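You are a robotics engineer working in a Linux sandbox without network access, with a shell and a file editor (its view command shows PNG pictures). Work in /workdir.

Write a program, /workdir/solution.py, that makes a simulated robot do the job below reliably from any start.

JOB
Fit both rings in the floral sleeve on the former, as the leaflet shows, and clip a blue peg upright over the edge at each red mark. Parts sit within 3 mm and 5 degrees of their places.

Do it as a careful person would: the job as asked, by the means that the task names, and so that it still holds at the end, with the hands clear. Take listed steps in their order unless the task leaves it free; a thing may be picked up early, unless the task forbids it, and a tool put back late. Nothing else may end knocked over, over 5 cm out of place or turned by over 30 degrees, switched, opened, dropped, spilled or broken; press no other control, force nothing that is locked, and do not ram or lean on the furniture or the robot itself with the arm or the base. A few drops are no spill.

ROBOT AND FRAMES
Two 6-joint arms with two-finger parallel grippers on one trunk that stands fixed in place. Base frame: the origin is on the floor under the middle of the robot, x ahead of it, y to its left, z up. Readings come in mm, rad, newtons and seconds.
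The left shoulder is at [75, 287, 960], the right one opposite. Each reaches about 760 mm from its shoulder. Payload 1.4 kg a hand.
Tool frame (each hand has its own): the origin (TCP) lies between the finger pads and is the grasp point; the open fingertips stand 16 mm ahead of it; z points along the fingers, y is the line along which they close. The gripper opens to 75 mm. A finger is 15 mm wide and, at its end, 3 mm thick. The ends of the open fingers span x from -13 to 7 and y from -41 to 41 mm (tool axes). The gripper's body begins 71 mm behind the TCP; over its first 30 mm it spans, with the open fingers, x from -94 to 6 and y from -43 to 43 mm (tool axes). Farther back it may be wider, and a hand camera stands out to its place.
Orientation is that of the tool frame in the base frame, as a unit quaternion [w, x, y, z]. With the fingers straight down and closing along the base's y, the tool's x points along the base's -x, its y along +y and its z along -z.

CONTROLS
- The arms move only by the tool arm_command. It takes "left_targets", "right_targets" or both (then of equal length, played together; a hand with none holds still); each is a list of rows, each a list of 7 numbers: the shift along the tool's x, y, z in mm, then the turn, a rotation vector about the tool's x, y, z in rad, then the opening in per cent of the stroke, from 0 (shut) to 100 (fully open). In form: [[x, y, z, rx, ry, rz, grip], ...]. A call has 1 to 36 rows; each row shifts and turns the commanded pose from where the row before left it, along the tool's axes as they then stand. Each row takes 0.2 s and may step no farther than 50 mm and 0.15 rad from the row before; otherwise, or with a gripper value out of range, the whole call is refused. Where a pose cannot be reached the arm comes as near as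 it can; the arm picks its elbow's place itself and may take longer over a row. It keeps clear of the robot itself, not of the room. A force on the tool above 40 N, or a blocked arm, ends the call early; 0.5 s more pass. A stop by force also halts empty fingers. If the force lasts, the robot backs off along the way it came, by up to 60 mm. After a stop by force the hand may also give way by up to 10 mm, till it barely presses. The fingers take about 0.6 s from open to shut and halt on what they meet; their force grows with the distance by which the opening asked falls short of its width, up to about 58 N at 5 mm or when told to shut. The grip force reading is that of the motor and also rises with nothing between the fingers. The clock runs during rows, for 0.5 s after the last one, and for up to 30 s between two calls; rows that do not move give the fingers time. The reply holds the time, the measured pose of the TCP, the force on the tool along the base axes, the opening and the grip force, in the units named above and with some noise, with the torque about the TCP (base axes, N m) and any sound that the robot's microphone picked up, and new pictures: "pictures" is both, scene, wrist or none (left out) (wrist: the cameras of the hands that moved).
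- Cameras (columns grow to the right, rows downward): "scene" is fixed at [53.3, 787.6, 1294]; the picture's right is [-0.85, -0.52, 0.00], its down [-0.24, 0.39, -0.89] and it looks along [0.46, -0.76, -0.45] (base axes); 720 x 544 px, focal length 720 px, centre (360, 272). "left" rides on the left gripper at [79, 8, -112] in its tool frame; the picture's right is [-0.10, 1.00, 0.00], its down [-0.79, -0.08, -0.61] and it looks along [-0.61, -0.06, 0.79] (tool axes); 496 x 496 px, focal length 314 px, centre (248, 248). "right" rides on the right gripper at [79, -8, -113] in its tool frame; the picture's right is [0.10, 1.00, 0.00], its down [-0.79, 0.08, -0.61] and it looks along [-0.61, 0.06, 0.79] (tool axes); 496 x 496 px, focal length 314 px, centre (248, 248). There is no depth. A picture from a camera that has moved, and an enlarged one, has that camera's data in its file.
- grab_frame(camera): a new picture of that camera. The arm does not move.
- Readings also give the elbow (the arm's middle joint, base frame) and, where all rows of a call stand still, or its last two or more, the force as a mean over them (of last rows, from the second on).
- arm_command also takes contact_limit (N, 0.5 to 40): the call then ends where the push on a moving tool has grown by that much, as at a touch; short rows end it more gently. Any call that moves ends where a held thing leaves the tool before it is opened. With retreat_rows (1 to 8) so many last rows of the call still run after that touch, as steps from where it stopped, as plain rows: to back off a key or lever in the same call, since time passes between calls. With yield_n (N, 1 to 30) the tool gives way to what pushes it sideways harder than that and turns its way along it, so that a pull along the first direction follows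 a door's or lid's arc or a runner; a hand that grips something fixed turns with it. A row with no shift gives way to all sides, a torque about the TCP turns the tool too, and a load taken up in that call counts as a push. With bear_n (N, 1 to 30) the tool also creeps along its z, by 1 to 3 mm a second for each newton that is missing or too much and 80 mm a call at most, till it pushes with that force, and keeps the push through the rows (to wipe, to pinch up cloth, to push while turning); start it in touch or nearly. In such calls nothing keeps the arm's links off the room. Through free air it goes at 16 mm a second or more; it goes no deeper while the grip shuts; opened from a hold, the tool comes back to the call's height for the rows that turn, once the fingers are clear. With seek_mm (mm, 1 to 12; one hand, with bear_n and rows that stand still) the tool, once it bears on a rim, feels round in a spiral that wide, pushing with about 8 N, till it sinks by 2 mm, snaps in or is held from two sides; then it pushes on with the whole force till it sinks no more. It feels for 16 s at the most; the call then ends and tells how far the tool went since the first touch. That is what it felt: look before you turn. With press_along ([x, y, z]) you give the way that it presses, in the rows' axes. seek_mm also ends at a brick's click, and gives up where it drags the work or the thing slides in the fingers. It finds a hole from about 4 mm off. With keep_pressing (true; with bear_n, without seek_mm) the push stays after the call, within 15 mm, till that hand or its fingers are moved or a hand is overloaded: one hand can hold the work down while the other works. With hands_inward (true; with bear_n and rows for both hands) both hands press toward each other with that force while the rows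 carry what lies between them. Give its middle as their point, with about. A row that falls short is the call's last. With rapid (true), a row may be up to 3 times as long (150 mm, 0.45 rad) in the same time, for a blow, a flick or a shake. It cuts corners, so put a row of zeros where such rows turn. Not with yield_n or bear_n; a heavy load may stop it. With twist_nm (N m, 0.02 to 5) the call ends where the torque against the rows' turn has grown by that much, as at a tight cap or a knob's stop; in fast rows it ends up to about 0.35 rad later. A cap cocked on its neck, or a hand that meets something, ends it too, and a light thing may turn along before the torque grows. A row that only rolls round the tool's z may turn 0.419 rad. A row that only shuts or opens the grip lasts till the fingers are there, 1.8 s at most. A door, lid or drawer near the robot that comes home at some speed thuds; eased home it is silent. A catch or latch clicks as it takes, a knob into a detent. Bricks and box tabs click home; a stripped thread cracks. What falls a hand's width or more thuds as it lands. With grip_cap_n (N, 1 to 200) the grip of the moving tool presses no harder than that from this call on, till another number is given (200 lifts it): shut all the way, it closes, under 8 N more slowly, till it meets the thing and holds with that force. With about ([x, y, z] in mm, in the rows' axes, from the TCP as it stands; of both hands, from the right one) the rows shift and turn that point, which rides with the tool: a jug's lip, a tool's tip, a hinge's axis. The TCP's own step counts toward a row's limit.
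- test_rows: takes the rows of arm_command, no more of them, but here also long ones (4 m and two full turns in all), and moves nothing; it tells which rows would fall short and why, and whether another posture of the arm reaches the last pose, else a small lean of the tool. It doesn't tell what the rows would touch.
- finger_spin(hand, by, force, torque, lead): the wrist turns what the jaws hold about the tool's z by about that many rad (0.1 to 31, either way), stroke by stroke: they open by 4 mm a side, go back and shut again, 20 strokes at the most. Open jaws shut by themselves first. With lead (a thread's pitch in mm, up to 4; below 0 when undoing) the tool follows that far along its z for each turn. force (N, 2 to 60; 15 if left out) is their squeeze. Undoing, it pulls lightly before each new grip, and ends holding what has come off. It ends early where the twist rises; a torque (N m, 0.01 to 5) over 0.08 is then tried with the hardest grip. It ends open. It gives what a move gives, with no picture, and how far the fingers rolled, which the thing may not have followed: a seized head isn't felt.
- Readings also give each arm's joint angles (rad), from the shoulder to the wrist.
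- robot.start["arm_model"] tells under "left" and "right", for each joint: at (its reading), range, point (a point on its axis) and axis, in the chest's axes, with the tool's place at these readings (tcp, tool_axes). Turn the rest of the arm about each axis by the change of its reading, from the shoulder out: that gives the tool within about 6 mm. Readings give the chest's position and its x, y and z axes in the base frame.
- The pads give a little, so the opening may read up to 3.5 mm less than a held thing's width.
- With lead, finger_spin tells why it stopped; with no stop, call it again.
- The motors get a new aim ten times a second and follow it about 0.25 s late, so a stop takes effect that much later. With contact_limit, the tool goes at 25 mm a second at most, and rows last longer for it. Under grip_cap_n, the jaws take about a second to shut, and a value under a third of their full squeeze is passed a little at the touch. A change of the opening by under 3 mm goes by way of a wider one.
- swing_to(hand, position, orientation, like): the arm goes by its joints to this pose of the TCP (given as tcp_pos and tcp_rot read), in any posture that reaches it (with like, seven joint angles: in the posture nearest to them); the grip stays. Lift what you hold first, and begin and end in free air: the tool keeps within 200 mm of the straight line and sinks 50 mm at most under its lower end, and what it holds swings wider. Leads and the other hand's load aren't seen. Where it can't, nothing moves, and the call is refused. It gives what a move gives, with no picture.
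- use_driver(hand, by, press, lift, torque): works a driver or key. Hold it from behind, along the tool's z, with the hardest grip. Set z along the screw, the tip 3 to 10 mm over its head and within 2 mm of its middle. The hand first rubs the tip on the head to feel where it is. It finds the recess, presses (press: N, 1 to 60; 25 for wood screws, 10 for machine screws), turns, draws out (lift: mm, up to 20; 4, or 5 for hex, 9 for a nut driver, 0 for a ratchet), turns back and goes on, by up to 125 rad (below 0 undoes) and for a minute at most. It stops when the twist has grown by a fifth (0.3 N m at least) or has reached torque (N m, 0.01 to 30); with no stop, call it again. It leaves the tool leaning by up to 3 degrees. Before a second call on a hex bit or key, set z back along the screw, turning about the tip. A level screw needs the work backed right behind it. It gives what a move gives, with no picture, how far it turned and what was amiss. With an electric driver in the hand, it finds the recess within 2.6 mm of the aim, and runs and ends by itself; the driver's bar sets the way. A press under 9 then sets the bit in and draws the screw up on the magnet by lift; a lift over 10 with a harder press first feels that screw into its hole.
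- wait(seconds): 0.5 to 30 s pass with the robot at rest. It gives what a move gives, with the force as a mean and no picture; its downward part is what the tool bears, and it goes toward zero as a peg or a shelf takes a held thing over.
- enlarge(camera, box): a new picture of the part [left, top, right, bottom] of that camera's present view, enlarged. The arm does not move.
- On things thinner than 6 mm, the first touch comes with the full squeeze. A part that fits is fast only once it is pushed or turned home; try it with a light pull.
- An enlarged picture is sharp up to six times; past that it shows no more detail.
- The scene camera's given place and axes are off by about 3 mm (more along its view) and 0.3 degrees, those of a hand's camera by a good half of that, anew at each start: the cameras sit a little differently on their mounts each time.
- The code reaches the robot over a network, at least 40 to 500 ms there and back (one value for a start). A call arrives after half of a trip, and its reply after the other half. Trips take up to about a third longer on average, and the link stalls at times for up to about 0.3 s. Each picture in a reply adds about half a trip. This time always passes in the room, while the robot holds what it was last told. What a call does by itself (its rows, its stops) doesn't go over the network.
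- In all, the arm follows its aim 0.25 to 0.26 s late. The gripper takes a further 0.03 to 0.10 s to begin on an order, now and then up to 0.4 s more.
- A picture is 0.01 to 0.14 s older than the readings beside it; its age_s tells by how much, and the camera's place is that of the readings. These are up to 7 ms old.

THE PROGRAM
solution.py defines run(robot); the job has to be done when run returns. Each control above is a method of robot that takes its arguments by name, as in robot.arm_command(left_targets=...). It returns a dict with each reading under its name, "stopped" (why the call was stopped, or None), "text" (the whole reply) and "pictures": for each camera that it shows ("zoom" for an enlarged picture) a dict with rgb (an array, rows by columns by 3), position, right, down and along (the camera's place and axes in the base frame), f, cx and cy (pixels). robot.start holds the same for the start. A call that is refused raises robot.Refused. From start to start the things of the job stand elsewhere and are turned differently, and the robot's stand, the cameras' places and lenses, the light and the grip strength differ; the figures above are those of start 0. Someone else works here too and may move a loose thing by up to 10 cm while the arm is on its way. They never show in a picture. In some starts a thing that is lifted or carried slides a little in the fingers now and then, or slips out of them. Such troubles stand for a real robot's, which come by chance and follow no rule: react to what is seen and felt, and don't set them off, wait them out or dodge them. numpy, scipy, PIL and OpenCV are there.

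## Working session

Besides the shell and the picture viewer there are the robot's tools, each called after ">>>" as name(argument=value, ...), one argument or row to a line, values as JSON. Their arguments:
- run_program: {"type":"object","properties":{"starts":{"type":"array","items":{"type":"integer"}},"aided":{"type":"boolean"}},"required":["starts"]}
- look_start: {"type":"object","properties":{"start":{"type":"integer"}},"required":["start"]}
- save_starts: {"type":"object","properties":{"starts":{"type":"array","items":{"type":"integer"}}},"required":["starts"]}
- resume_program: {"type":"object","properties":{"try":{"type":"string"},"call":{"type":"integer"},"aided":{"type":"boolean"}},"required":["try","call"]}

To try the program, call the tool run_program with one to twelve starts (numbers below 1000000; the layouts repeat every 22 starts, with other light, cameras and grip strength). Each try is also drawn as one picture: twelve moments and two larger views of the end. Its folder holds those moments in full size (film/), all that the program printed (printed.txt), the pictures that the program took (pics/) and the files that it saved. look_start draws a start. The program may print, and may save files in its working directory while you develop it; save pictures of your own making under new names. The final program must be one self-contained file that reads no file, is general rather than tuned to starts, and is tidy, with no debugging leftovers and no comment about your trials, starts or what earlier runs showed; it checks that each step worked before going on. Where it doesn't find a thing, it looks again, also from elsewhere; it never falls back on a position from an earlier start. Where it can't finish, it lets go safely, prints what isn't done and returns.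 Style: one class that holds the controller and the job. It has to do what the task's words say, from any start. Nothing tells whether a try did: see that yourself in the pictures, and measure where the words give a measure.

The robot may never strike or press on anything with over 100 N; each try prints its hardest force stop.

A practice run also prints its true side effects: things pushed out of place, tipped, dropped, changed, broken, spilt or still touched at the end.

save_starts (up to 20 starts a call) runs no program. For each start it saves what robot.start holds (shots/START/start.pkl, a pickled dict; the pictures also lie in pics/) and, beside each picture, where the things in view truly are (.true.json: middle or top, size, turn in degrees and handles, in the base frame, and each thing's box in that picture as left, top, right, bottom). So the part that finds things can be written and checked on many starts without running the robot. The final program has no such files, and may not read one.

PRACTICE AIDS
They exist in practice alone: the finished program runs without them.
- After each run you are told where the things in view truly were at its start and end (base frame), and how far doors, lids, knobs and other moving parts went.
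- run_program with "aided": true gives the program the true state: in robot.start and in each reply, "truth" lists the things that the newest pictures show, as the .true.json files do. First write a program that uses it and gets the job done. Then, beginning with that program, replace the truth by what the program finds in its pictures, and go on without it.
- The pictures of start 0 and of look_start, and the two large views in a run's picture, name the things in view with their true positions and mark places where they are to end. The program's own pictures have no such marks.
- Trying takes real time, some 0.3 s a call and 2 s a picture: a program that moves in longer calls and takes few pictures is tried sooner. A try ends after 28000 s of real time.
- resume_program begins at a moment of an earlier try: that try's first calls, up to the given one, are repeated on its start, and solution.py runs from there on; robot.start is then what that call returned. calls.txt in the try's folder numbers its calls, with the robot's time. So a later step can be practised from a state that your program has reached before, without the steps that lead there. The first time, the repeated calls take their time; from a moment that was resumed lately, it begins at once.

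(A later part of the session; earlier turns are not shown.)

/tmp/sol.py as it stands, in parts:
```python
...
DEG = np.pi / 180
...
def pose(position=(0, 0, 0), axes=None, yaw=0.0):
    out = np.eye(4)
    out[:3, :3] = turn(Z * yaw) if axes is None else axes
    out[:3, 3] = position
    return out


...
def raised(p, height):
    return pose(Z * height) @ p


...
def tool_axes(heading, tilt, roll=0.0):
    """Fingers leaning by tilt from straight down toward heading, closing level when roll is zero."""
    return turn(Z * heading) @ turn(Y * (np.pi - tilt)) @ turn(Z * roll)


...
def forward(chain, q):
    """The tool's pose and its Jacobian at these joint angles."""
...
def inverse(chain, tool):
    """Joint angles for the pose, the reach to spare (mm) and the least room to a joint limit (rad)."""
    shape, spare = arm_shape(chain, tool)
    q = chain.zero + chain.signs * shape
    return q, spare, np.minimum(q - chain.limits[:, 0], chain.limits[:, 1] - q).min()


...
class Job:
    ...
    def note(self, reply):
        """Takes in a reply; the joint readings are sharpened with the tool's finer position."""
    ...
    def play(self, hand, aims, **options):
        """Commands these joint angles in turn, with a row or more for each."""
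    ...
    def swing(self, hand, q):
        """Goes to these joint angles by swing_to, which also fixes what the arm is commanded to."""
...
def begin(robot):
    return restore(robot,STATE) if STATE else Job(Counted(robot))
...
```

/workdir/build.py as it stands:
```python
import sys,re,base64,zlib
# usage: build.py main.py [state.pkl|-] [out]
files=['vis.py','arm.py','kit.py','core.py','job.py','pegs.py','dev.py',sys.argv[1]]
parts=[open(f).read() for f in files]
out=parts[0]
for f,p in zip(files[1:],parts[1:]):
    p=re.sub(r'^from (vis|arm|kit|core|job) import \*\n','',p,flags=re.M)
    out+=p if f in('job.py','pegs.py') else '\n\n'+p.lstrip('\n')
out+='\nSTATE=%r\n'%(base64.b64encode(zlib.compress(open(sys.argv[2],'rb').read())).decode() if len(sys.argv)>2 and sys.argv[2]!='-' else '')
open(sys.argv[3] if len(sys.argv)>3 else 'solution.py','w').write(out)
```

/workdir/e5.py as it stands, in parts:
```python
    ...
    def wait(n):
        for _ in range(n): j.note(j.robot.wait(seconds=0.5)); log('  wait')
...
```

```bash
cd /workdir && ls -lt --time-style=+%d_%H:%M *.py | head -40 | awk '{print $6,$7,$5}' | tr '\n' ';'; echo; cat e5.py e6.py; ls runs | tr '\n' ' '
```

```text
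22_01:11 t3.py 759;22_01:06 t2.py 1121;22_01:05 t1.py 1059;22_00:21 solution.py 97409;22_00:21 m6.py 931;22_00:19 core.py 21572;22_00:15 dry.py 2687;22_00:13 dev.py 4704;22_00:13 kit.py 6779;22_00:13 pegs.py 17566;22_00:13 job.py 18758;22_00:08 pegz.py 1449;22_00:08 vis.py 23995;21_23:50 e8.py 429;21_23:33 e7.py 1994;21_23:33 gauge.py 1356;21_23:32 eb.py 957;21_23:32 ea.py 2451;21_23:27 e6.py 1536;21_23:24 e5.py 1625;21_23:20 solution_018.py 89632;21_23:15 sa.py 731;21_23:04 creep2.py 1923;21_22:55 creep.py 2157;21_22:51 mm.py 637;21_22:01 dry1.py 602;21_22:01 m2.py 319;21_21:57 t4.py 462;21_21:51 replay.py 882;21_21:49 build.py 598;21_21:47 stalk.py 1230;21_21:37 reach3.py 1357;21_21:32 m5.py 2051;21_21:23 m4.py 546;21_21:18 couple.py 2668;21_21:07 m3.py 3102;21_21:06 fr.py 911;21_21:06 plot.py 1181;21_20:46 turnreach.py 2274;21_20:44 fm2.py 2933;
Q0=[0.67438,0.83596,0.99693,0.30204,1.57775,-0.0513]
def run(robot):
    j=begin(robot); h='right'; arm=j.arms[h]
    q0=np.array(Q0)
    j.swing('left',inverse(j.arms['left'].chain,pose([330,330,1030],tool_axes(0,15*DEG)))[0])
    f=lambda v:' '.join(f'{x*1e3:5.1f}' for x in v)
    last=[arm.q]
    out=open('e.txt','w')
    def log(tag):
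        raw=np.array(j.readings[h+'_joint angles'])[JOINTS]
        print(f'{tag:10s} t{j.readings["time_s"]:5.1f}| dq {f(arm.q-last[0])} | lead {f(arm.aim-arm.q)} | raw {f(raw-arm.q)} | dz {(forward(arm.chain,arm.q)[0]-forward(arm.chain,last[0])[0])[2,3]:5.1f}',j.readings[h+'_contact_force'],file=out); last[0]=arm.q
    def wait(n):
        for _ in range(n): j.note(j.robot.wait(seconds=0.5)); log('  wait')
    def ramp(d,n,tag):
        a=arm.aim; j.play(h,[a+np.array(d)*1e-3*(k+1)/n for k in range(n)]); log(tag)
    j.swing(h,inverse(arm.chain,pose([330,-300,1030],tool_axes(0,15*DEG)))[0])
    j.swing(h,q0+np.array([0,-0.05,0,0,0,0])); log('swing'); wait(3)
    print(j.readings['text'],file=out)
    for i in range(4): ramp([0,0.02,0,0,0,0],1,'tiny')
    for i in range(3): ramp([0,0,0,0,0,5],1,'j6')
    ramp([0,-40,0,0,0,0],6,'j2 -40/6'); wait(8)
    ramp([0,18,0,0,0,0],3,'centre'); wait(3)
    for i in range(3): ramp([0,0.02,0,0,0,0],1,'tiny')
    for s in (1,-1,1,-1): ramp([0,s*6,0,0,0,0],1,f'j2 {s*6}'); wait(2)
    for s in (1,1,1,1,-1,-1,-1,-1): ramp([0,0,0,s*8,0,0],1,f'j4 {s*8}'); wait(1)
    for s in (1,1,1,1,-1,-1,-1,-1): ramp([0,0,s*6,0,0,0],1,f'j3 {s*6}'); wait(1)
    for s in (1,1,1,1,-1,-1,-1,-1): ramp([0,0,s*6,0,0,0],4,f'j3 {s*6}/4')
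    out.close()
def run(robot):
    j=begin(robot)
    rng=np.random.default_rng(int(robot.start['pictures']['scene']['rgb'].sum())%100000)
    base={'right':np.array([0.1,0.76,0.99,0.30,1.57,-0.05]),'left':np.array([0.1,0.70,0.95,0.42,1.57,0.05])}
    for h,y in(('left',330),('right',-300)): j.swing(h,inverse(j.arms[h].chain,pose([330,y,1030],tool_axes(0,15*DEG)))[0])
    for h in HANDS: j.swing(h,base[h])
    j.note(j.robot.wait(seconds=0.5))
    out=open('e.txt','w',buffering=1)
    def both(ds,n,kind):
        rows={}; before={h:(j.arms[h].aim,j.arms[h].q) for h in HANDS}
        for h in HANDS:
            a=j.arms[h]; last=forward(a.chain,a.aim)[0]; rows[h+'_targets']=[]
            for k in range(n):
                here=forward(a.chain,a.aim+ds[h]*(k+1)/n)[0]; s=inv(last)@here; last=here
                rows[h+'_targets'].append(np.r_[s[:3,3],rotvec(s[:3,:3]),100].tolist())
            a.aim=a.aim+ds[h]
        j.note(j.robot.arm_command(**rows))
        for i,h in enumerate(HANDS): print(i,kind,n,*before[h][0].round(5),*before[h][1].round(5),*j.arms[h].aim.round(5),*j.arms[h].q.round(5),file=out)
    for block in range(14):
        n=(4,8)[block%2]
        for s in (-1,1):
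            both({h:s*np.array([0,0,0.1,-0.1,0,0]) for h in HANDS},n,s)
        for k in range(7):
            ds={}
            for h in HANDS:
                d=rng.normal(size=6)*[4,14,8,10,8,8]*1e-3-0.3*(j.arms[h].aim-base[h])
                ds[h]=d*(rng.random(6)<[.35,.2,.6,.6,.35,.35])
            both(ds,(1,3)[block//2%2],0)
    out.close()
002_start18 002_start2 004_start19 005_start13 005_start14 005_start18 006_start0 007_start19 008_start3 009_start3 010_start2 011_start4 012_start10 013_start4 014_start4 015_start4 016_start4 017_start4 018_start0 018_start4 019_start0 020_start0 021_start0 021_start1 021_start2 021_start3 021_start4 021_start9 022_start0 023_start0 024_start0 024_start1 024_start11 024_start13 024_start14 024_start16 024_start17 024_start2 024_start3 024_start4 024_start8 024_start9 
```

```bash
cd /workdir && cat runs/020_start0/e.txt | cut -c1-190 | grep -v "^[a-z_ ]*:" | head -90; cat eb.py
```

```text
swing      t  4.5| dq 1311.2 695.5 -733.9 -1017.3   1.7 583.0 | lead  -9.9  10.0 -18.2   7.6  -5.0  -7.2 | raw  -0.3   1.0   0.9   0.6   0.3   0.1 | dz  18.5 [-3.6, -3.8, -1.0]
  wait     t  5.8| dq  -6.9  -0.5  -7.7   0.8  -2.0  -0.0 | lead  -3.0  10.5 -10.5   6.8  -3.0  -7.2 | raw  -0.4  -0.5  -0.4  -0.2   0.3   0.1 | dz   3.5 [-2.0, -1.8, -0.7]
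  wait     t  7.1| dq  -0.1   0.6  -0.7  -0.1   0.0  -0.0 | lead  -2.9   9.9  -9.8   7.0  -3.0  -7.2 | raw  -0.3   0.9   0.3  -0.1   0.3   0.1 | dz  -0.0 [-0.9, -1.8, -0.8]
  wait     t  8.3| dq  -0.1   0.1  -0.1  -0.1   0.0  -0.0 | lead  -2.8   9.8  -9.7   7.1  -3.0  -7.2 | raw  -0.2   0.8   0.4   0.0   0.3   0.1 | dz   0.0 [-1.5, -2.1, -2.5]
tiny       t  9.3| dq   0.0  -0.1  -0.1   0.0   0.0  -0.0 | lead  -2.8   9.9  -9.6   7.1  -3.0  -7.2 | raw  -0.2   0.9   0.4   0.0   0.3   0.1 | dz   0.1 [-2.4, -1.3, -0.9]
tiny       t 10.3| dq  -0.2   0.6  -1.2   0.5   0.0  -0.0 | lead  -2.7   9.3  -8.4   6.6  -3.0  -7.1 | raw  -0.0   0.3  -0.3  -0.5   0.3   0.2 | dz   0.1 [-1.3, -1.5, -1.4]
tiny       t 11.3| dq   0.0   0.0  -0.0  -0.2   0.1  -0.1 | lead  -2.7   9.3  -8.4   6.8  -3.1  -7.1 | raw  -0.1   0.3  -0.3  -0.3   0.2   0.2 | dz   0.0 [-1.4, -1.3, -0.3]
tiny       t 12.4| dq  -0.1  -0.0  -0.1  -0.1   0.0  -0.0 | lead  -2.6   9.4  -8.2   6.9  -3.1  -7.0 | raw   0.0   0.3  -0.2  -0.2   0.2   0.3 | dz   0.1 [-2.0, -0.6, -0.9]
j6         t 13.4| dq  -0.2   0.0  -0.0  -0.0   0.0  -0.0 | lead  -2.4   9.4  -8.2   6.9  -3.1  -2.0 | raw   0.2   0.3  -0.2  -0.2   0.2   0.3 | dz   0.0 [-1.4, -1.0, -0.6]
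j6         t 14.4| dq  -0.2  -1.0  -1.5   3.1   0.1   0.6 | lead  -2.2  10.3  -6.8   3.7  -3.2   2.4 | raw   0.4   1.3   0.3  -0.3   0.0  -0.3 | dz   0.7 [-3.0, -1.5, 0.0]
j6         t 15.4| dq  -1.4   0.7  -1.5   0.1  -3.2   3.7 | lead  -0.8   9.6  -5.2   3.6   0.0   3.6 | raw  -0.2   0.6  -0.2  -0.4   0.3  -0.1 | dz   0.2 [-2.4, -0.9, -0.9]
j2 -40/6   t 17.4| dq   1.6  -5.3 -10.6  14.2   2.0   3.5 | lead  -2.4 -25.1   5.3 -10.6  -2.0   0.2 | raw   0.3  -0.2  -0.6  -0.6   0.3  -0.5 | dz   5.3 [0.4, -0.5, -2.1]
  wait     t 18.7| dq   0.0  -0.2  -0.1   0.0   0.0  -0.0 | lead  -2.4 -24.9   5.4 -10.6  -2.0   0.2 | raw   0.3   0.0  -0.5  -0.6   0.3  -0.5 | dz   0.2 [-0.7, 1.1, -0.8]
  wait     t 20.1| dq  -0.1  -0.2  -0.3  -0.3   0.1  -0.1 | lead  -2.3 -24.7   5.7 -10.3  -2.1   0.3 | raw   0.3   0.3  -0.3  -0.3   0.2  -0.4 | dz   0.3 [-0.1, 0.5, -1.2]
  wait     t 21.4| dq   0.6   0.2  -1.1  -0.2  -0.2  -0.5 | lead  -2.9 -24.9   6.8 -10.1  -1.8   0.7 | raw  -0.2   0.0  -0.1  -0.2   0.4   0.0 | dz   0.4 [0.9, 0.0, -0.9]
  wait     t 22.7| dq   0.0  -0.3  -0.2   0.0   0.0  -0.0 | lead  -2.9 -24.6   7.0 -10.2  -1.8   0.7 | raw  -0.2   0.3   0.0  -0.2   0.4   0.0 | dz   0.3 [0.3, 0.4, -0.6]
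  wait     t 24.0| dq  -0.5  -0.1  -0.2  -0.2   0.2   0.3 | lead  -2.4 -24.5   7.2 -10.0  -2.0   0.4 | raw   0.2   0.4   0.3  -0.0   0.2  -0.3 | dz   0.2 [1.3, 0.5, -1.0]
  wait     t 25.4| dq  -0.1  -0.9   0.7   0.4   0.1  -0.1 | lead  -2.2 -23.6   6.5 -10.4  -2.1   0.5 | raw   0.4   0.3  -0.4  -0.4   0.1  -0.2 | dz   0.2 [0.8, -0.4, 0.1]
  wait     t 26.7| dq  -0.1  -0.1  -0.2  -0.1   0.0  -0.0 | lead  -2.2 -23.5   6.7 -10.3  -2.1   0.5 | raw   0.5   0.5  -0.3  -0.4   0.1  -0.2 | dz   0.2 [0.6, 0.6, -0.7]
  wait     t 28.0| dq   0.0  -0.2  -0.1   0.0   0.0  -0.0 | lead  -2.2 -23.3   6.8 -10.3  -2.1   0.5 | raw   0.5   0.7  -0.2  -0.4   0.1  -0.2 | dz   0.2 [0.7, 0.6, -0.7]
centre     t 29.4| dq   0.3   1.7   1.3 -10.1   0.1   1.7 | lead  -2.5  -7.0   5.5  -0.2  -2.2  -1.1 | raw   0.1  -0.1  -0.4  -0.3   0.0   0.2 | dz   0.3 [2.2, 1.5, 0.5]
  wait     t 30.8| dq  -0.0   0.1   0.1  -0.0  -0.0   0.0 | lead  -2.5  -7.1   5.5  -0.2  -2.2  -1.1 | raw   0.1  -0.2  -0.5  -0.3   0.0   0.2 | dz  -0.1 [1.4, 0.9, 0.7]
  wait     t 32.1| dq  -0.0   0.1   0.1  -0.0  -0.0   0.0 | lead  -2.5  -7.2   5.4  -0.2  -2.2  -1.1 | raw   0.1  -0.3  -0.5  -0.2   0.0   0.2 | dz  -0.1 [1.1, 1.8, 0.6]
  wait     t 33.4| dq   0.1  -0.1   0.1   0.1  -0.0   0.0 | lead  -2.6  -7.1   5.3  -0.3  -2.2  -1.2 | raw   0.0  -0.2  -0.6  -0.3   0.0   0.1 | dz  -0.0 [1.2, 1.7, 0.5]
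tiny       t 34.4| dq  -0.1   0.0   0.1   0.1   0.0  -0.0 | lead  -2.5  -7.2   5.2  -0.4  -2.2  -1.1 | raw   0.1  -0.2  -0.7  -0.4   0.0   0.2 | dz  -0.1 [1.5, 1.7, 1.1]
tiny       t 35.4| dq   0.0   0.0   0.0   0.0   0.0   0.0 | lead  -2.5  -7.1   5.2  -0.4  -2.2  -1.1 | raw   0.1  -0.2  -0.7  -0.4   0.0   0.2 | dz   0.0 [0.9, 1.4, 0.7]
tiny       t 36.4| dq  -0.0  -0.6   1.2  -0.2  -0.1   0.2 | lead  -2.5  -6.5   4.0  -0.2  -2.2  -1.4 | raw   0.2   0.4   0.0  -0.2   0.1  -0.1 | dz  -0.1 [1.2, 2.2, 0.8]
j2 6       t 37.4| dq  -1.0   0.2   0.1   2.0  -0.6  -0.4 | lead  -1.5  -0.7   3.9  -2.1  -1.5  -0.9 | raw  -0.8   0.2  -0.1  -0.2   0.7   0.4 | dz  -0.6 [0.5, 0.5, 1.0]
  wait     t 38.7| dq  -0.0   0.2   0.1  -0.0  -0.0   0.0 | lead  -1.5  -1.0   3.8  -2.1  -1.5  -0.9 | raw  -0.8  -0.1  -0.2  -0.2   0.7   0.4 | dz  -0.2 [0.5, -0.7, 0.1]
  wait     t 40.0| dq  -0.1  -0.1   0.1   0.1   0.0  -0.0 | lead  -1.4  -0.9   3.7  -2.2  -1.5  -0.9 | raw  -0.7   0.0  -0.2  -0.2   0.7   0.4 | dz  -0.0 [0.7, 0.7, 0.6]
j2 -6      t 41.0| dq   0.5  -0.7   0.2   0.1  -0.0   0.1 | lead  -1.9  -6.2   3.5  -2.3  -1.5  -1.0 | raw  -1.3  -0.3  -0.4  -0.3   0.7   0.3 | dz   0.3 [-0.3, 1.1, 0.0]
  wait     t 42.4| dq   0.0   0.4  -0.2  -0.0   0.0  -0.0 | lead  -1.9  -6.6   3.8  -2.3  -1.5  -1.0 | raw  -1.3   0.3  -0.2  -0.3   0.7   0.3 | dz  -0.1 [1.0, 0.7, 0.0]
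  wait     t 43.7| dq  -0.0  -0.3   0.3   0.0  -0.0   0.0 | lead  -1.9  -6.3   3.5  -2.3  -1.5  -1.0 | raw  -1.3  -0.4  -0.5  -0.3   0.8   0.3 | dz   0.1 [0.1, 0.1, 0.4]
j2 6       t 44.8| dq  -0.3   0.3   3.2  -4.6   0.3   0.3 | lead  -1.6  -0.6   0.2   2.3  -1.8  -1.3 | raw  -0.9   0.3   0.3   0.3   0.5  -0.0 | dz  -0.7 [1.3, 0.8, 1.1]
  wait     t 46.1| dq  -0.0   0.1   0.1  -0.0  -0.0   0.0 | lead  -1.6  -0.7   0.2   2.3  -1.8  -1.3 | raw  -0.9   0.2   0.2   0.3   0.5  -0.0 | dz  -0.1 [1.2, 0.5, 0.4]
  wait     t 47.4| dq  -0.0   0.1   0.1  -0.0  -0.0   0.0 | lead  -1.6  -0.8   0.1   2.3  -1.8  -1.3 | raw  -0.9   0.1   0.2   0.3   0.5  -0.0 | dz  -0.1 [1.6, 1.3, 0.3]
j2 -6      t 48.4| dq   0.4  -0.8   0.4   4.4   0.0  -0.3 | lead  -1.9  -6.0  -0.3  -2.1  -1.8  -1.0 | raw  -1.3  -0.1  -0.2  -0.2   0.5   0.3 | dz  -0.5 [-0.5, 0.2, -0.5]
  wait     t 49.6| dq   0.0  -0.1  -0.1   0.0   0.0  -0.0 | lead  -1.9  -5.9  -0.2  -2.1  -1.8  -1.0 | raw  -1.3  -0.0  -0.1  -0.2   0.5   0.3 | dz   0.1 [0.0, 0.0, -0.5]
  wait     t 51.0| dq   0.0  -0.1  -0.1   0.0   0.0  -0.0 | lead  -1.9  -5.8  -0.2  -2.1  -1.8  -1.0 | raw  -1.3   0.1  -0.1  -0.2   0.5   0.3 | dz   0.1 [0.8, 0.2, 0.5]
j4 8       t 52.0| dq  -0.9   0.1  -0.2   2.8  -1.1   0.3 | lead  -1.0  -5.9   0.0   3.1  -0.7  -1.3 | raw  -0.4  -0.0   0.1   0.0  -0.4  -0.0 | dz  -0.5 [-0.1, -0.6, -0.6]
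  wait     t 53.3| dq   0.0  -0.1  -0.1   0.0   0.0  -0.0 | lead  -1.0  -5.8   0.1   3.1  -0.7  -1.3 | raw  -0.4   0.1   0.2   0.0  -0.4  -0.0 | dz   0.1 [-0.4, 0.3, 0.3]
j4 8       t 54.3| dq  -0.1  -0.4   3.1  12.1  -0.5  -0.2 | lead  -0.9  -5.4  -3.0  -1.0  -0.2  -1.2 | raw  -0.3   0.5   0.1  -0.1   0.0   0.1 | dz  -3.4 [-1.5, -0.9, -0.8]
  wait     t 55.6| dq   0.0  -0.3  -0.2   0.0   0.0  -0.0 | lead  -0.9  -5.1  -2.8  -1.1  -0.2  -1.2 | raw  -0.3   0.8   0.2  -0.1   0.0   0.1 | dz   0.3 [-0.7, -0.5, -0.2]
j4 8       t 56.6| dq  -0.1   0.5   2.0   1.7   0.3  -0.0 | lead  -0.8  -5.6  -4.9   5.2  -0.5  -1.1 | raw  -0.2   0.3   0.2   0.2  -0.2   0.2 | dz  -1.5 [-1.5, -0.8, -0.6]
  wait     t 58.0| dq   0.0  -0.2  -0.1   0.0   0.0  -0.0 | lead  -0.8  -5.4  -4.8   5.2  -0.5  -1.1 | raw  -0.2   0.5   0.3   0.2  -0.2   0.2 | dz   0.2 [0.2, 0.0, -0.3]
j4 8       t 59.0| dq   1.0   0.6  -1.4   4.3   0.8   0.1 | lead  -1.8  -6.0  -3.3   9.0  -1.3  -1.3 | raw  -1.2  -0.1  -0.2  -0.1   0.9   0.0 | dz  -0.5 [1.8, 1.4, -0.3]
  wait     t 60.2| dq   0.1   0.0   0.2   0.3   0.4  -0.0 | lead  -1.9  -6.0  -3.5   8.7  -1.7  -1.2 | raw  -1.3  -0.1  -0.4  -0.4   0.5   0.1 | dz  -0.1 [0.8, 0.9, 0.5]
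j4 -8      t 61.3| dq  -1.0  -0.5   1.3  -0.5  -1.6  -0.2 | lead  -0.9  -5.5  -4.7   1.2  -0.2  -1.0 | raw  -0.3   0.4   0.3   0.2   0.1   0.3 | dz  -0.1 [0.9, 0.2, -0.1]
  wait     t 62.6| dq  -0.1  -0.2   0.0   0.1   0.0  -0.0 | lead  -0.8  -5.3  -4.8   1.1  -0.2  -1.0 | raw  -0.2   0.6   0.3   0.1   0.1   0.3 | dz   0.1 [0.6, -0.3, -0.1]
j4 -8      t 63.6| dq   0.2   0.7  -1.5  -3.8   0.3  -1.3 | lead  -1.0  -6.0  -3.2  -3.1  -0.4   0.3 | raw  -0.3  -0.1  -0.2  -0.1  -0.2  -0.4 | dz   1.0 [-0.3, -0.5, -1.0]
  wait     t 65.0| dq   0.6  -0.2   0.5  -1.4   1.6   0.1 | lead  -1.5  -5.8  -3.7  -1.7  -2.0   0.2 | raw  -0.9   0.1  -0.6  -0.8   0.2  -0.5 | dz   0.2 [1.1, 0.1, 0.2]
j4 -8      t 66.0| dq  -0.5  -0.6   1.0  -2.1   0.2  -0.4 | lead  -1.0  -5.2  -4.7  -7.7  -2.2   0.6 | raw  -0.4   0.7   0.4   0.3   0.0  -0.1 | dz   0.3 [-1.4, 0.2, -1.4]
  wait     t 67.2| dq   0.0  -0.2  -0.1   0.0   0.0  -0.0 | lead  -1.0  -5.0  -4.6  -7.7  -2.2   0.6 | raw  -0.4   0.9   0.5   0.3   0.0  -0.1 | dz   0.2 [-0.1, -0.4, -0.6]
j4 -8      t 68.2| dq   0.8   0.8   1.0 -17.0  -0.5   0.4 | lead  -1.8  -5.8  -5.6   1.4  -1.7   0.2 | raw  -1.2   0.1  -0.5  -0.7   0.6  -0.5 | dz   2.3 [0.8, 0.8, -0.1]
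  wait     t 69.5| dq  -0.4  -0.6   1.4  -0.4   0.0  -0.1 | lead  -1.4  -5.2  -6.9   1.8  -1.7   0.3 | raw  -0.8   0.7   0.1  -0.2   0.5  -0.4 | dz  -0.1 [1.1, 1.1, 0.8]
j3 6       t 70.5| dq   0.4   0.8   3.2  -3.2   0.0   1.6 | lead  -1.9  -6.0  -4.1   5.0  -1.7  -1.3 | raw  -1.2  -0.1  -0.1  -0.0   0.5   0.0 | dz  -1.3 [2.0, 1.7, 0.3]
  wait     t 71.8| dq   0.1  -0.5   1.4  -0.5  -0.1  -1.5 | lead  -2.0  -5.5  -5.5   5.5  -1.7   0.2 | raw  -1.4   0.4   0.5   0.4   0.6  -0.5 | dz  -0.2 [1.3, 1.0, -0.1]
j3 6       t 72.8| dq  -0.7   0.7   4.3   2.0   0.0   1.3 | lead  -1.3  -6.3  -3.8   3.4  -1.7  -1.1 | raw  -0.7  -0.4  -0.7  -0.6   0.5   0.2 | dz  -2.7 [0.4, -0.2, 0.1]
  wait     t 74.1| dq  -0.0  -0.9   1.2  -0.5  -0.1  -0.2 | lead  -1.3  -5.3  -5.1   3.9  -1.7  -0.9 | raw  -0.7   0.6   0.0  -0.1   0.6   0.4 | dz   0.1 [0.2, 0.5, 0.4]
j3 6       t 75.1| dq  -0.7   0.1   2.0   2.1  -1.3   0.1 | lead  -0.7  -5.4  -1.0   1.8  -0.3  -1.0 | raw  -0.0   0.5   0.0  -0.3  -0.1   0.3 | dz  -1.3 [0.9, 1.7, -0.2]
  wait     t 76.5| dq   0.8   0.3   0.2   0.1   1.9  -0.1 | lead  -1.5  -5.7  -1.2   1.7  -2.2  -0.9 | raw  -0.9   0.2  -0.2  -0.3   0.0   0.4 | dz  -0.3 [1.3, 0.3, -0.2]
j3 6       t 77.5| dq  -0.8   0.1   3.0  -0.2  -2.0   0.2 | lead  -0.7  -5.8   1.7   1.9  -0.2  -1.1 | raw  -0.0   0.1  -0.2  -0.1   0.0   0.2 | dz  -1.3 [1.3, 1.3, 0.2]
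  wait     t 78.8| dq  -0.1   0.0   0.1   0.1   0.0  -0.0 | lead  -0.6  -5.8   1.6   1.9  -0.2  -1.1 | raw   0.1   0.1  -0.3  -0.2   0.0   0.2 | dz  -0.1 [1.8, 1.0, 0.0]
j3 -6      t 79.8| dq   1.0  -0.4   1.4  -0.3   2.0   0.1 | lead  -1.5  -5.4  -5.8   2.2  -2.2  -1.2 | raw  -0.9   0.5   0.3   0.1   0.1   0.1 | dz  -0.3 [2.5, 1.1, -0.1]
  wait     t 81.2| dq  -0.0   0.1   0.0  -0.2  -0.4   0.1 | lead  -1.5  -5.5  -5.8   2.4  -1.8  -1.3 | raw  -0.9   0.4   0.3   0.3   0.5   0.0 | dz  -0.0 [1.5, 1.3, 0.2]
j3 -6      t 82.2| dq   0.1  -0.7  -0.4  -0.0  -0.0   0.0 | lead  -1.6  -4.8 -11.4   2.4  -1.8  -1.3 | raw  -1.0   1.1   0.7   0.4   0.5   0.0 | dz   0.6 [1.5, 0.8, -0.1]
  wait     t 83.5| dq   0.2   0.2   0.1   0.0  -0.0   0.0 | lead  -1.8  -5.0 -11.5   2.4  -1.8  -1.3 | raw  -1.2   0.9   0.6   0.4   0.5  -0.0 | dz  -0.2 [1.2, 0.6, 0.8]
j3 -6      t 84.6| dq   1.3  -1.2  -2.5   2.4   0.2  -1.8 | lead  -3.1  -3.8 -14.9   0.0  -1.9   0.5 | raw  -0.5   0.1   0.1  -0.0   0.3  -0.2 | dz   1.4 [1.4, 1.1, 0.3]
  wait     t 85.9| dq  -1.4   0.2  -0.1  -0.4  -0.1   0.2 | lead  -1.7  -4.1 -14.9   0.4  -1.8   0.3 | raw  -1.1  -0.2   0.2   0.4   0.4  -0.4 | dz  -0.0 [0.8, 0.6, -0.6]
j3 -6      t 87.0| dq  -0.0  -0.1  -1.9  -4.7  -0.2  -0.3 | lead  -1.7  -4.0 -19.0   5.1  -1.6   0.5 | raw  -1.0  -0.1   0.1   0.1   0.7  -0.2 | dz   1.8 [0.2, -0.4, 0.3]
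  wait     t 88.3| dq   0.0   0.0   0.0   0.0   0.0   0.0 | lead  -1.7  -4.0 -19.0   5.1  -1.6   0.5 | raw  -1.0  -0.1   0.1   0.1   0.7  -0.2 | dz   0.0 [1.4, 0.4, 0.0]
j3 6/4     t 89.9| dq  -0.7  -0.4  -3.5   7.5   0.3  -0.1 | lead  -1.0  -3.6  -9.5  -2.4  -1.9   0.6 | raw  -0.4   0.3  -0.4  -0.4   0.3  -0.1 | dz   0.4 [0.5, 0.1, 0.2]
j3 6/4     t 91.5| dq  -0.0  -0.0   1.5  -2.6  -0.2   0.1 | lead  -1.0  -3.5  -5.0   0.2  -1.7   0.5 | raw  -0.4   0.4   0.1   0.1   0.6  -0.2 | dz  -0.2 [-0.1, 0.0, 0.4]
j3 6/4     t 93.1| dq  -0.4   0.9   5.5   2.3  -1.2   0.1 | lead  -0.6  -4.4  -4.5  -2.1  -0.5   0.4 | raw   0.1  -0.5  -0.4  -0.1  -0.2  -0.3 | dz  -3.4 [0.6, 0.2, 1.0]
j3 6/4     t 94.7| dq   0.1  -0.9   8.6   1.0   1.5   1.5 | lead  -0.7  -3.5  -7.0  -3.1  -1.9  -1.1 | raw  -0.1   0.4   0.1  -0.1   0.3   0.2 | dz  -3.4 [-0.4, -0.3, -0.6]
j3 -6/4    t 96.3| dq   0.7  -0.5  -3.4   1.7  -0.0  -1.6 | lead  -1.3  -3.0  -9.6  -4.8  -1.9   0.5 | raw  -0.7   0.9   0.4   0.1   0.3  -0.2 | dz   1.5 [0.2, -0.2, -0.9]
j3 -6/4    t 97.9| dq  -0.7   0.1  -7.1  -5.1  -0.1  -0.1 | lead  -0.7  -3.1  -8.6   0.3  -1.8   0.6 | raw  -0.1   0.8   0.5   0.3   0.4  -0.1 | dz   4.0 [0.1, 0.1, -0.9]
j3 -6/4    t 99.6| dq   1.0  -0.0  -6.7   0.3  -0.1   0.0 | lead  -1.6  -3.1  -7.9   0.0  -1.7   0.6 | raw  -1.0   0.8   0.2  -0.0   0.5  -0.1 | dz   2.9 [1.0, 0.5, 0.5]
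j3 -6/4    t101.2| dq  -1.5  -1.2 -10.5   3.3  -0.1  -0.1 | lead  -0.1  -1.8  -3.4  -3.3  -1.6   0.7 | raw  -0.5   0.1  -0.3  -0.3   0.6   0.0 | dz   4.8 [-0.7, 0.0, -0.5]
exec(open('ea.py').read().split("print('mean")[0])
from scipy.optimize import least_squares
def g(u,F,s):
    x=np.linspace(-150,150,3001); return np.interp(u,x+F*np.tanh(x/s),x)
for k in range(6):
    def res(p):
        out=[]
        for i,d in enumerate(D):
            kind,n,da,dq,l0,l1=parts(d); m=(kind==0)&(np.abs(da).sum(1)>0)
            out.append(dq[m,k]-g(l0[m,k]+da[m,k]-p[2+i],p[0],abs(p[1])))
        return np.concatenate(out)
    r=least_squares(res,np.r_[(4,18,8,9,5,5)[k],5,np.zeros(len(D))]); print(k+1,r.x.round(1),r.fun.std().round(2))
# j2 lags in the whole runs
for run in ('018_start0','018_start4'):
    d=np.loadtxt(f'runs/{run}/sends.txt')
    for h in (0,1):
        e=d[d[:,1]==h]; dq=np.diff(e[:,10:16],axis=0)*1e3; l=(e[1:,4:10]-e[1:,10:16])*1e3; n=e[1:,2]
        for k in (1,2,3):
            print(run,h,k+1,*[f'{np.median(l[m,k]):5.1f}±{l[m,k].std():3.1f}({m.sum()})' for m in ((n<7)&(dq[:,k]>8),(n<7)&(dq[:,k]<-8))])
```

```bash
cd /workdir && python3 -c "
import numpy as np
d=np.loadtxt('runs/024_start4/sends.txt'); print(d[d[:,0]==255][0][10:16])
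d=np.loadtxt('runs/024_start17/sends.txt'); print(d[d[:,0]==375][0][10:16])
d=np.loadtxt('runs/024_start1/sends.txt'); print(d[(d[:,0]>440)&(d[:,1]==1)][0][10:16])
"
cat > e9.py <<'EOF'
def run(robot):
    j=begin(robot); h='right'; arm=j.arms[h]
    out=open('e.txt','w',buffering=1)
    f=lambda v:' '.join(f'{x*1e3:5.1f}' for x in v)
    def truth():
        r=j.robot.grab_frame(camera='scene'); t=r.get('truth') or []
        t=t['things'] if isinstance(t,dict) else t
        print('TRUTH',r['time_s'] if 'time_s' in r else '',[x['centre'][2] for x in t if x['name']=='blue peg'],[x['now'] for x in t if 'lever' in x['name']],file=out)
    truth()
    if abs(robot.start['right_tcp_pos'][0]-252.4)<1.5:
        for k in range(8): j.note(j.robot.wait(seconds=30)); truth()
        return
    j.swing('left',inverse(j.arms['left'].chain,pose([330,330,1030],tool_axes(0,15*DEG)))[0])
    j.swing(h,inverse(arm.chain,pose([330,-300,1030],tool_axes(0,15*DEG)))[0])
    q0=np.array([0.1,1.05,0.70,0.45,1.57,0.0]); T=forward(arm.chain,q0)[0]
    q0=inverse(arm.chain,raised(T,950-T[2,3]))[0] if T[2,3]<930 else q0
    print('pose',forward(arm.chain,q0)[0][:3,3],q0,file=out)
    j.swing(h,q0-np.array([0,0.05,0,0,0,0]))
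    z0=forward(arm.chain,q0)[0][:3,3]
    def log(tag): print(f'{tag:8s} t{j.readings["time_s"]:5.1f} q {f(arm.q-q0)} | p {f((np.array(j.readings[h+"_tcp_pos"])-z0)/1e3)}',file=out)
    up=np.array([0,-0.06,-0.02,0.04,0,0])
    def ramp(goal,shares,**o):
        a=arm.aim; j.play(h,[a+(goal-a)*s for s in shares],**o)
    lin=[.25,.5,.75,1]
    for tag,move in (('rows',lambda g:ramp(g,lin)),('swing',lambda g:j.swing(h,g)),('slow',lambda g:ramp(g,[.3,.6,.8,.9,.95,.975,.99,1])),
                     ('limit',lambda g:ramp(g,lin,contact_limit=30)),('one',lambda g:ramp(g,[1]))):
        for k in range(8):
            ramp(q0+up,[.5,1]); move(q0); log(tag)
        truth()
    for tag,move in (('j4rows',lambda g:ramp(g,[1])),('j4swing',lambda g:j.swing(h,g))):
        for k in range(14):
            move(q0+np.array([0,-0.015,0,0.015*(-1)**k,0,0])); log(tag)
        truth()
EOF
python3 build.py e9.py -
```

```text
[0.59708 0.8651  0.92927 0.47074 1.862   0.13787]
[0.58722 0.65257 1.16061 0.74164 1.83261 0.29066]
[ 0.42659  0.83154  0.97004  0.44482  1.25804 -0.43129]
```

```bash
cd /workdir && sed -i 's/q0=np.array(\[0.1,1.05,0.70,0.45,1.57,0.0\])/q0=np.array([0.0,0.865,0.93,0.47,1.57,0.0])/' e9.py && python3 build.py e9.py -
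```

```text
(no output)
```

>>> run_program(
  starts=[0,4,17],
  aided=true,
)

```text
start 0: the program ran to its end; ended at 251 s after 17 calls; force stops 0; side effects: none; picture: runs/025_start0/film.png
truly, at the start (base frame, mm): plain ring middle [529.0, 385.0, 767.0], turned -90.0 degrees; floral sleeve middle [634.0, 230.0, 807.0], turned -90.0 degrees; spoked ring middle [629.0, -200.0, 773.0], turned -90.0 degrees; blue peg middle [462.0, -96.0, 806.0], turned 0.0 degrees; blue peg middle [462.0, -127.0, 806.0], turned 0.0 degrees; blue peg middle [462.0, -158.0, 806.0], turned 0.0 degrees; blue peg middle [462.0, -189.0, 806.0], turned 0.0 degrees; blue peg middle [462.0, -220.0, 806.0], turned 0.0 degrees; blue peg middle [462.0, -251.0, 806.0], turned 0.0 degrees; blue peg middle [462.0, -282.0, 806.0], turned 0.0 degrees; blue peg middle [462.0, -313.0, 806.0], turned 0.0 degrees; blue peg middle [462.0, -344.0, 806.0], turned 0.0 degrees; blue peg lever middle [454.0, -344.0, 803.0], turned to 9.7 degrees (shut 0.0, open 15.0); blue peg lever middle [454.0, -313.0, 803.0], turned to 9.7 degrees (shut 0.0, open 15.0); blue peg lever middle [454.0, -282.0, 803.0], turned to 9.7 degrees (shut 0.0, open 15.0); blue peg lever middle [454.0, -251.0, 803.0], turned to 9.7 degrees (shut 0.0, open 15.0)
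truly, at the end (base frame, mm): plain ring middle [529.0, 385.0, 767.0], turned -90.0 degrees; floral sleeve middle [634.0, 230.0, 807.0], turned -90.0 degrees; spoked ring middle [629.0, -200.0, 773.0], turned -90.0 degrees; blue peg middle [462.0, -96.0, 806.0], turned 0.0 degrees; blue peg middle [462.0, -127.0, 806.0], turned 0.0 degrees; blue peg middle [462.0, -158.0, 806.0], turned 0.0 degrees; blue peg middle [462.0, -189.0, 806.0], turned 0.0 degrees; blue peg middle [462.0, -220.0, 806.0], turned 0.0 degrees; blue peg middle [462.0, -251.0, 806.0], turned 0.0 degrees; blue peg middle [462.0, -282.0, 806.0], turned 0.0 degrees; blue peg middle [462.0, -313.0, 806.0], turned 0.0 degrees; blue peg middle [462.0, -344.0, 806.0], turned 0.0 degrees; blue peg lever middle [454.0, -344.0, 803.0], turned to 9.7 degrees (shut 0.0, open 15.0); blue peg lever middle [454.0, -313.0, 803.0], turned to 9.7 degrees (shut 0.0, open 15.0); blue peg lever middle [454.0, -282.0, 803.0], turned to 9.7 degrees (shut 0.0, open 15.0); blue peg lever middle [454.0, -251.0, 803.0], turned to 9.7 degrees (shut 0.0, open 15.0)
truly, parts that move: blue peg lever turns from 0 (shut) to 15 (open) degrees: 9.7 at the start, 9.7 to 9.7 on the way, 9.7 at the end; blue peg lever turns from 0 (shut) to 15 (open) degrees: 9.7 at the start, 9.7 to 9.7 on the way, 9.7 at the end; blue peg lever turns from 0 (shut) to 15 (open) degrees: 9.7 at the start, 9.7 to 9.7 on the way, 9.7 at the end; blue peg lever turns from 0 (shut) to 15 (open) degrees: 9.7 at the start, 9.7 to 9.7 on the way, 9.7 at the end

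start 4: the program ran to its end; ended at 167 s after 119 calls; force stops 0; side effects: none; picture: runs/025_start4/film.png
truly, at the start (base frame, mm): plain ring middle [529.0, 285.0, 767.0], turned -90.0 degrees; floral sleeve middle [634.0, 130.0, 807.0], turned -90.0 degrees; spoked ring middle [629.0, -300.0, 773.0], turned -90.0 degrees; blue peg middle [462.0, -196.0, 806.0], turned 0.0 degrees; blue peg middle [462.0, -227.0, 806.0], turned 0.0 degrees; blue peg middle [462.0, -258.0, 806.0], turned 0.0 degrees; blue peg middle [462.0, -289.0, 806.0], turned 0.0 degrees; blue peg middle [462.0, -382.0, 806.0], turned 0.0 degrees; blue peg middle [462.0, -413.0, 806.0], turned 0.0 degrees; blue peg middle [462.0, -444.0, 806.0], turned 0.0 degrees; blue peg lever middle [454.0, -444.0, 803.0], turned to 9.7 degrees (shut 0.0, open 15.0); blue peg lever middle [454.0, -413.0, 803.0], turned to 9.7 degrees (shut 0.0, open 15.0); blue peg lever middle [454.0, -382.0, 803.0], turned to 9.7 degrees (shut 0.0, open 15.0); blue peg lever middle [454.0, -351.0, 803.0], turned to 9.7 degrees (shut 0.0, open 15.0); blue peg lever middle [454.0, -196.0, 803.0], turned to 9.7 degrees (shut 0.0, open 15.0); blue peg lever middle [454.0, -320.0, 803.0], turned to 9.7 degrees (shut 0.0, open 15.0)
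truly, at the end (base frame, mm): plain ring middle [529.0, 285.0, 767.0], turned -90.0 degrees; floral sleeve middle [634.0, 130.0, 807.0], turned -90.0 degrees; spoked ring middle [629.0, -300.0, 773.0], turned -90.0 degrees; blue peg middle [462.0, -196.0, 806.0], turned 0.0 degrees; blue peg middle [462.0, -227.0, 806.0], turned 0.0 degrees; blue peg middle [462.0, -258.0, 806.0], turned 0.0 degrees; blue peg middle [462.0, -289.0, 806.0], turned 0.0 degrees; blue peg lever middle [454.0, -289.0, 803.0], turned to 9.7 degrees (shut 0.0, open 15.0); blue peg lever middle [454.0, -320.0, 803.0], turned to 9.7 degrees (shut 0.0, open 15.0); blue peg lever middle [454.0, -258.0, 803.0], turned to 9.7 degrees (shut 0.0, open 15.0); blue peg lever middle [454.0, -351.0, 803.0], turned to 9.7 degrees (shut 0.0, open 15.0); blue peg lever middle [454.0, -227.0, 803.0], turned to 9.7 degrees (shut 0.0, open 15.0); blue peg lever middle [454.0, -382.0, 803.0], turned to 9.7 degrees (shut 0.0, open 15.0); blue peg lever middle [454.0, -196.0, 803.0], turned to 9.7 degrees (shut 0.0, open 15.0); blue peg lever middle [454.0, -413.0, 803.0], turned to 9.7 degrees (shut 0.0, open 15.0); shade former middle [634.0, -60.0, 820.0], turned -90.0 degrees
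truly, parts that move: blue peg lever turns from 0 (shut) to 15 (open) degrees: 9.7 at the start, 9.7 to 9.7 on the way, 9.7 at the end; blue peg lever turns from 0 (shut) to 15 (open) degrees: 9.7 at the start, 9.7 to 9.7 on the way, 9.7 at the end; blue peg lever turns from 0 (shut) to 15 (open) degrees: 9.7 at the start, 9.7 to 9.7 on the way, 9.7 at the end; blue peg lever turns from 0 (shut) to 15 (open) degrees: 9.7 at the start, 9.7 to 9.7 on the way, 9.7 at the end; blue peg lever turns from 0 (shut) to 15 (open) degrees: 9.7 at the start, 9.7 to 9.7 on the way, 9.7 at the end; blue peg lever turns from 0 (shut) to 15 (open) degrees: 9.7 at the start, 9.7 to 9.7 on the way, 9.7 at the end; blue peg lever turns from 0 (shut) to 15 (open) degrees: 9.7 at the start, 9.7 to 9.7 on the way, 9.7 at the end; blue peg lever turns from 0 (shut) to 15 (open) degrees: 9.7 at the start, 9.7 to 9.7 on the way, 9.7 at the end

start 17: the program ran to its end; ended at 149 s after 119 calls; force stops 0; side effects: none; picture: runs/025_start17/film.png
truly, at the start (base frame, mm): plain ring middle [429.0, 235.0, 767.0], turned -90.0 degrees; floral sleeve middle [534.0, 80.0, 807.0], turned -90.0 degrees; spoked ring middle [529.0, -350.0, 773.0], turned -90.0 degrees; blue peg middle [362.0, -246.0, 806.0], turned 0.0 degrees; blue peg middle [362.0, -277.0, 806.0], turned 0.0 degrees; blue peg middle [362.0, -308.0, 806.0], turned 0.0 degrees; blue peg middle [362.0, -339.0, 806.0], turned 0.0 degrees; blue peg middle [362.0, -370.0, 806.0], turned 0.0 degrees; blue peg middle [362.0, -401.0, 806.0], turned 0.0 degrees; blue peg middle [362.0, -432.0, 806.0], turned 0.0 degrees; blue peg middle [362.0, -463.0, 806.0], turned 0.0 degrees; blue peg middle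 [362.0, -494.0, 806.0], turned 0.0 degrees; blue peg lever middle [354.0, -494.0, 803.0], turned to 9.7 degrees (shut 0.0, open 15.0); blue peg lever middle [354.0, -463.0, 803.0], turned to 9.7 degrees (shut 0.0, open 15.0); blue peg lever middle [354.0, -432.0, 803.0], turned to 9.7 degrees (shut 0.0, open 15.0); blue peg lever middle [354.0, -401.0, 803.0], turned to 9.7 degrees (shut 0.0, open 15.0)
truly, at the end (base frame, mm): plain ring middle [429.0, 235.0, 767.0], turned -90.0 degrees; floral sleeve middle [534.0, 80.0, 807.0], turned -90.0 degrees; spoked ring middle [529.0, -350.0, 773.0], turned -90.0 degrees; blue peg middle [362.0, -246.0, 806.0], turned 0.0 degrees; blue peg middle [362.0, -277.0, 806.0], turned 0.0 degrees; blue peg middle [362.0, -308.0, 806.0], turned 0.0 degrees; blue peg middle [362.0, -339.0, 806.0], turned 0.0 degrees; blue peg middle [362.0, -370.0, 806.0], turned 0.0 degrees; blue peg middle [362.0, -401.0, 806.0], turned 0.0 degrees; blue peg middle [362.0, -432.0, 806.0], turned 0.0 degrees; blue peg middle [362.0, -463.0, 806.0], turned 0.0 degrees; blue peg middle [362.0, -494.0, 806.0], turned 0.0 degrees; shade former middle [534.0, -110.0, 820.0], turned -90.0 degrees; pegging leaflet middle [867.0, -73.0, 873.0], turned -73.0 degrees; pegging board middle [479.0, -110.0, 766.0], turned -90.0 degrees; blue peg lever middle [354.0, -308.0, 803.0], turned to 9.7 degrees (shut 0.0, open 15.0)
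truly, parts that move: blue peg lever turns from 0 (shut) to 15 (open) degrees: 9.7 at the start, 9.7 to 9.7 on the way, 9.7 at the end; blue peg lever turns from 0 (shut) to 15 (open) degrees: 9.7 at the start, 9.7 to 9.7 on the way, 9.7 at the end; blue peg lever turns from 0 (shut) to 15 (open) degrees: 9.7 at the start, 9.7 to 9.7 on the way, 9.7 at the end; blue peg lever turns from 0 (shut) to 15 (open) degrees: 9.7 at the start, 9.7 to 9.7 on the way, 9.7 at the end; blue peg lever turns from 0 (shut) to 15 (open) degrees: 9.7 at the start, 9.7 to 9.7 on the way, 9.7 at the end; blue peg lever turns from 0 (shut) to 15 (open) degrees: 9.7 at the start, 9.7 to 9.7 on the way, 9.7 at the end; blue peg lever turns from 0 (shut) to 15 (open) degrees: 9.7 at the start, 9.7 to 9.7 on the way, 9.7 at the end; blue peg lever turns from 0 (shut) to 15 (open) degrees: 9.7 at the start, 9.7 to 9.7 on the way, 9.7 at the end
```

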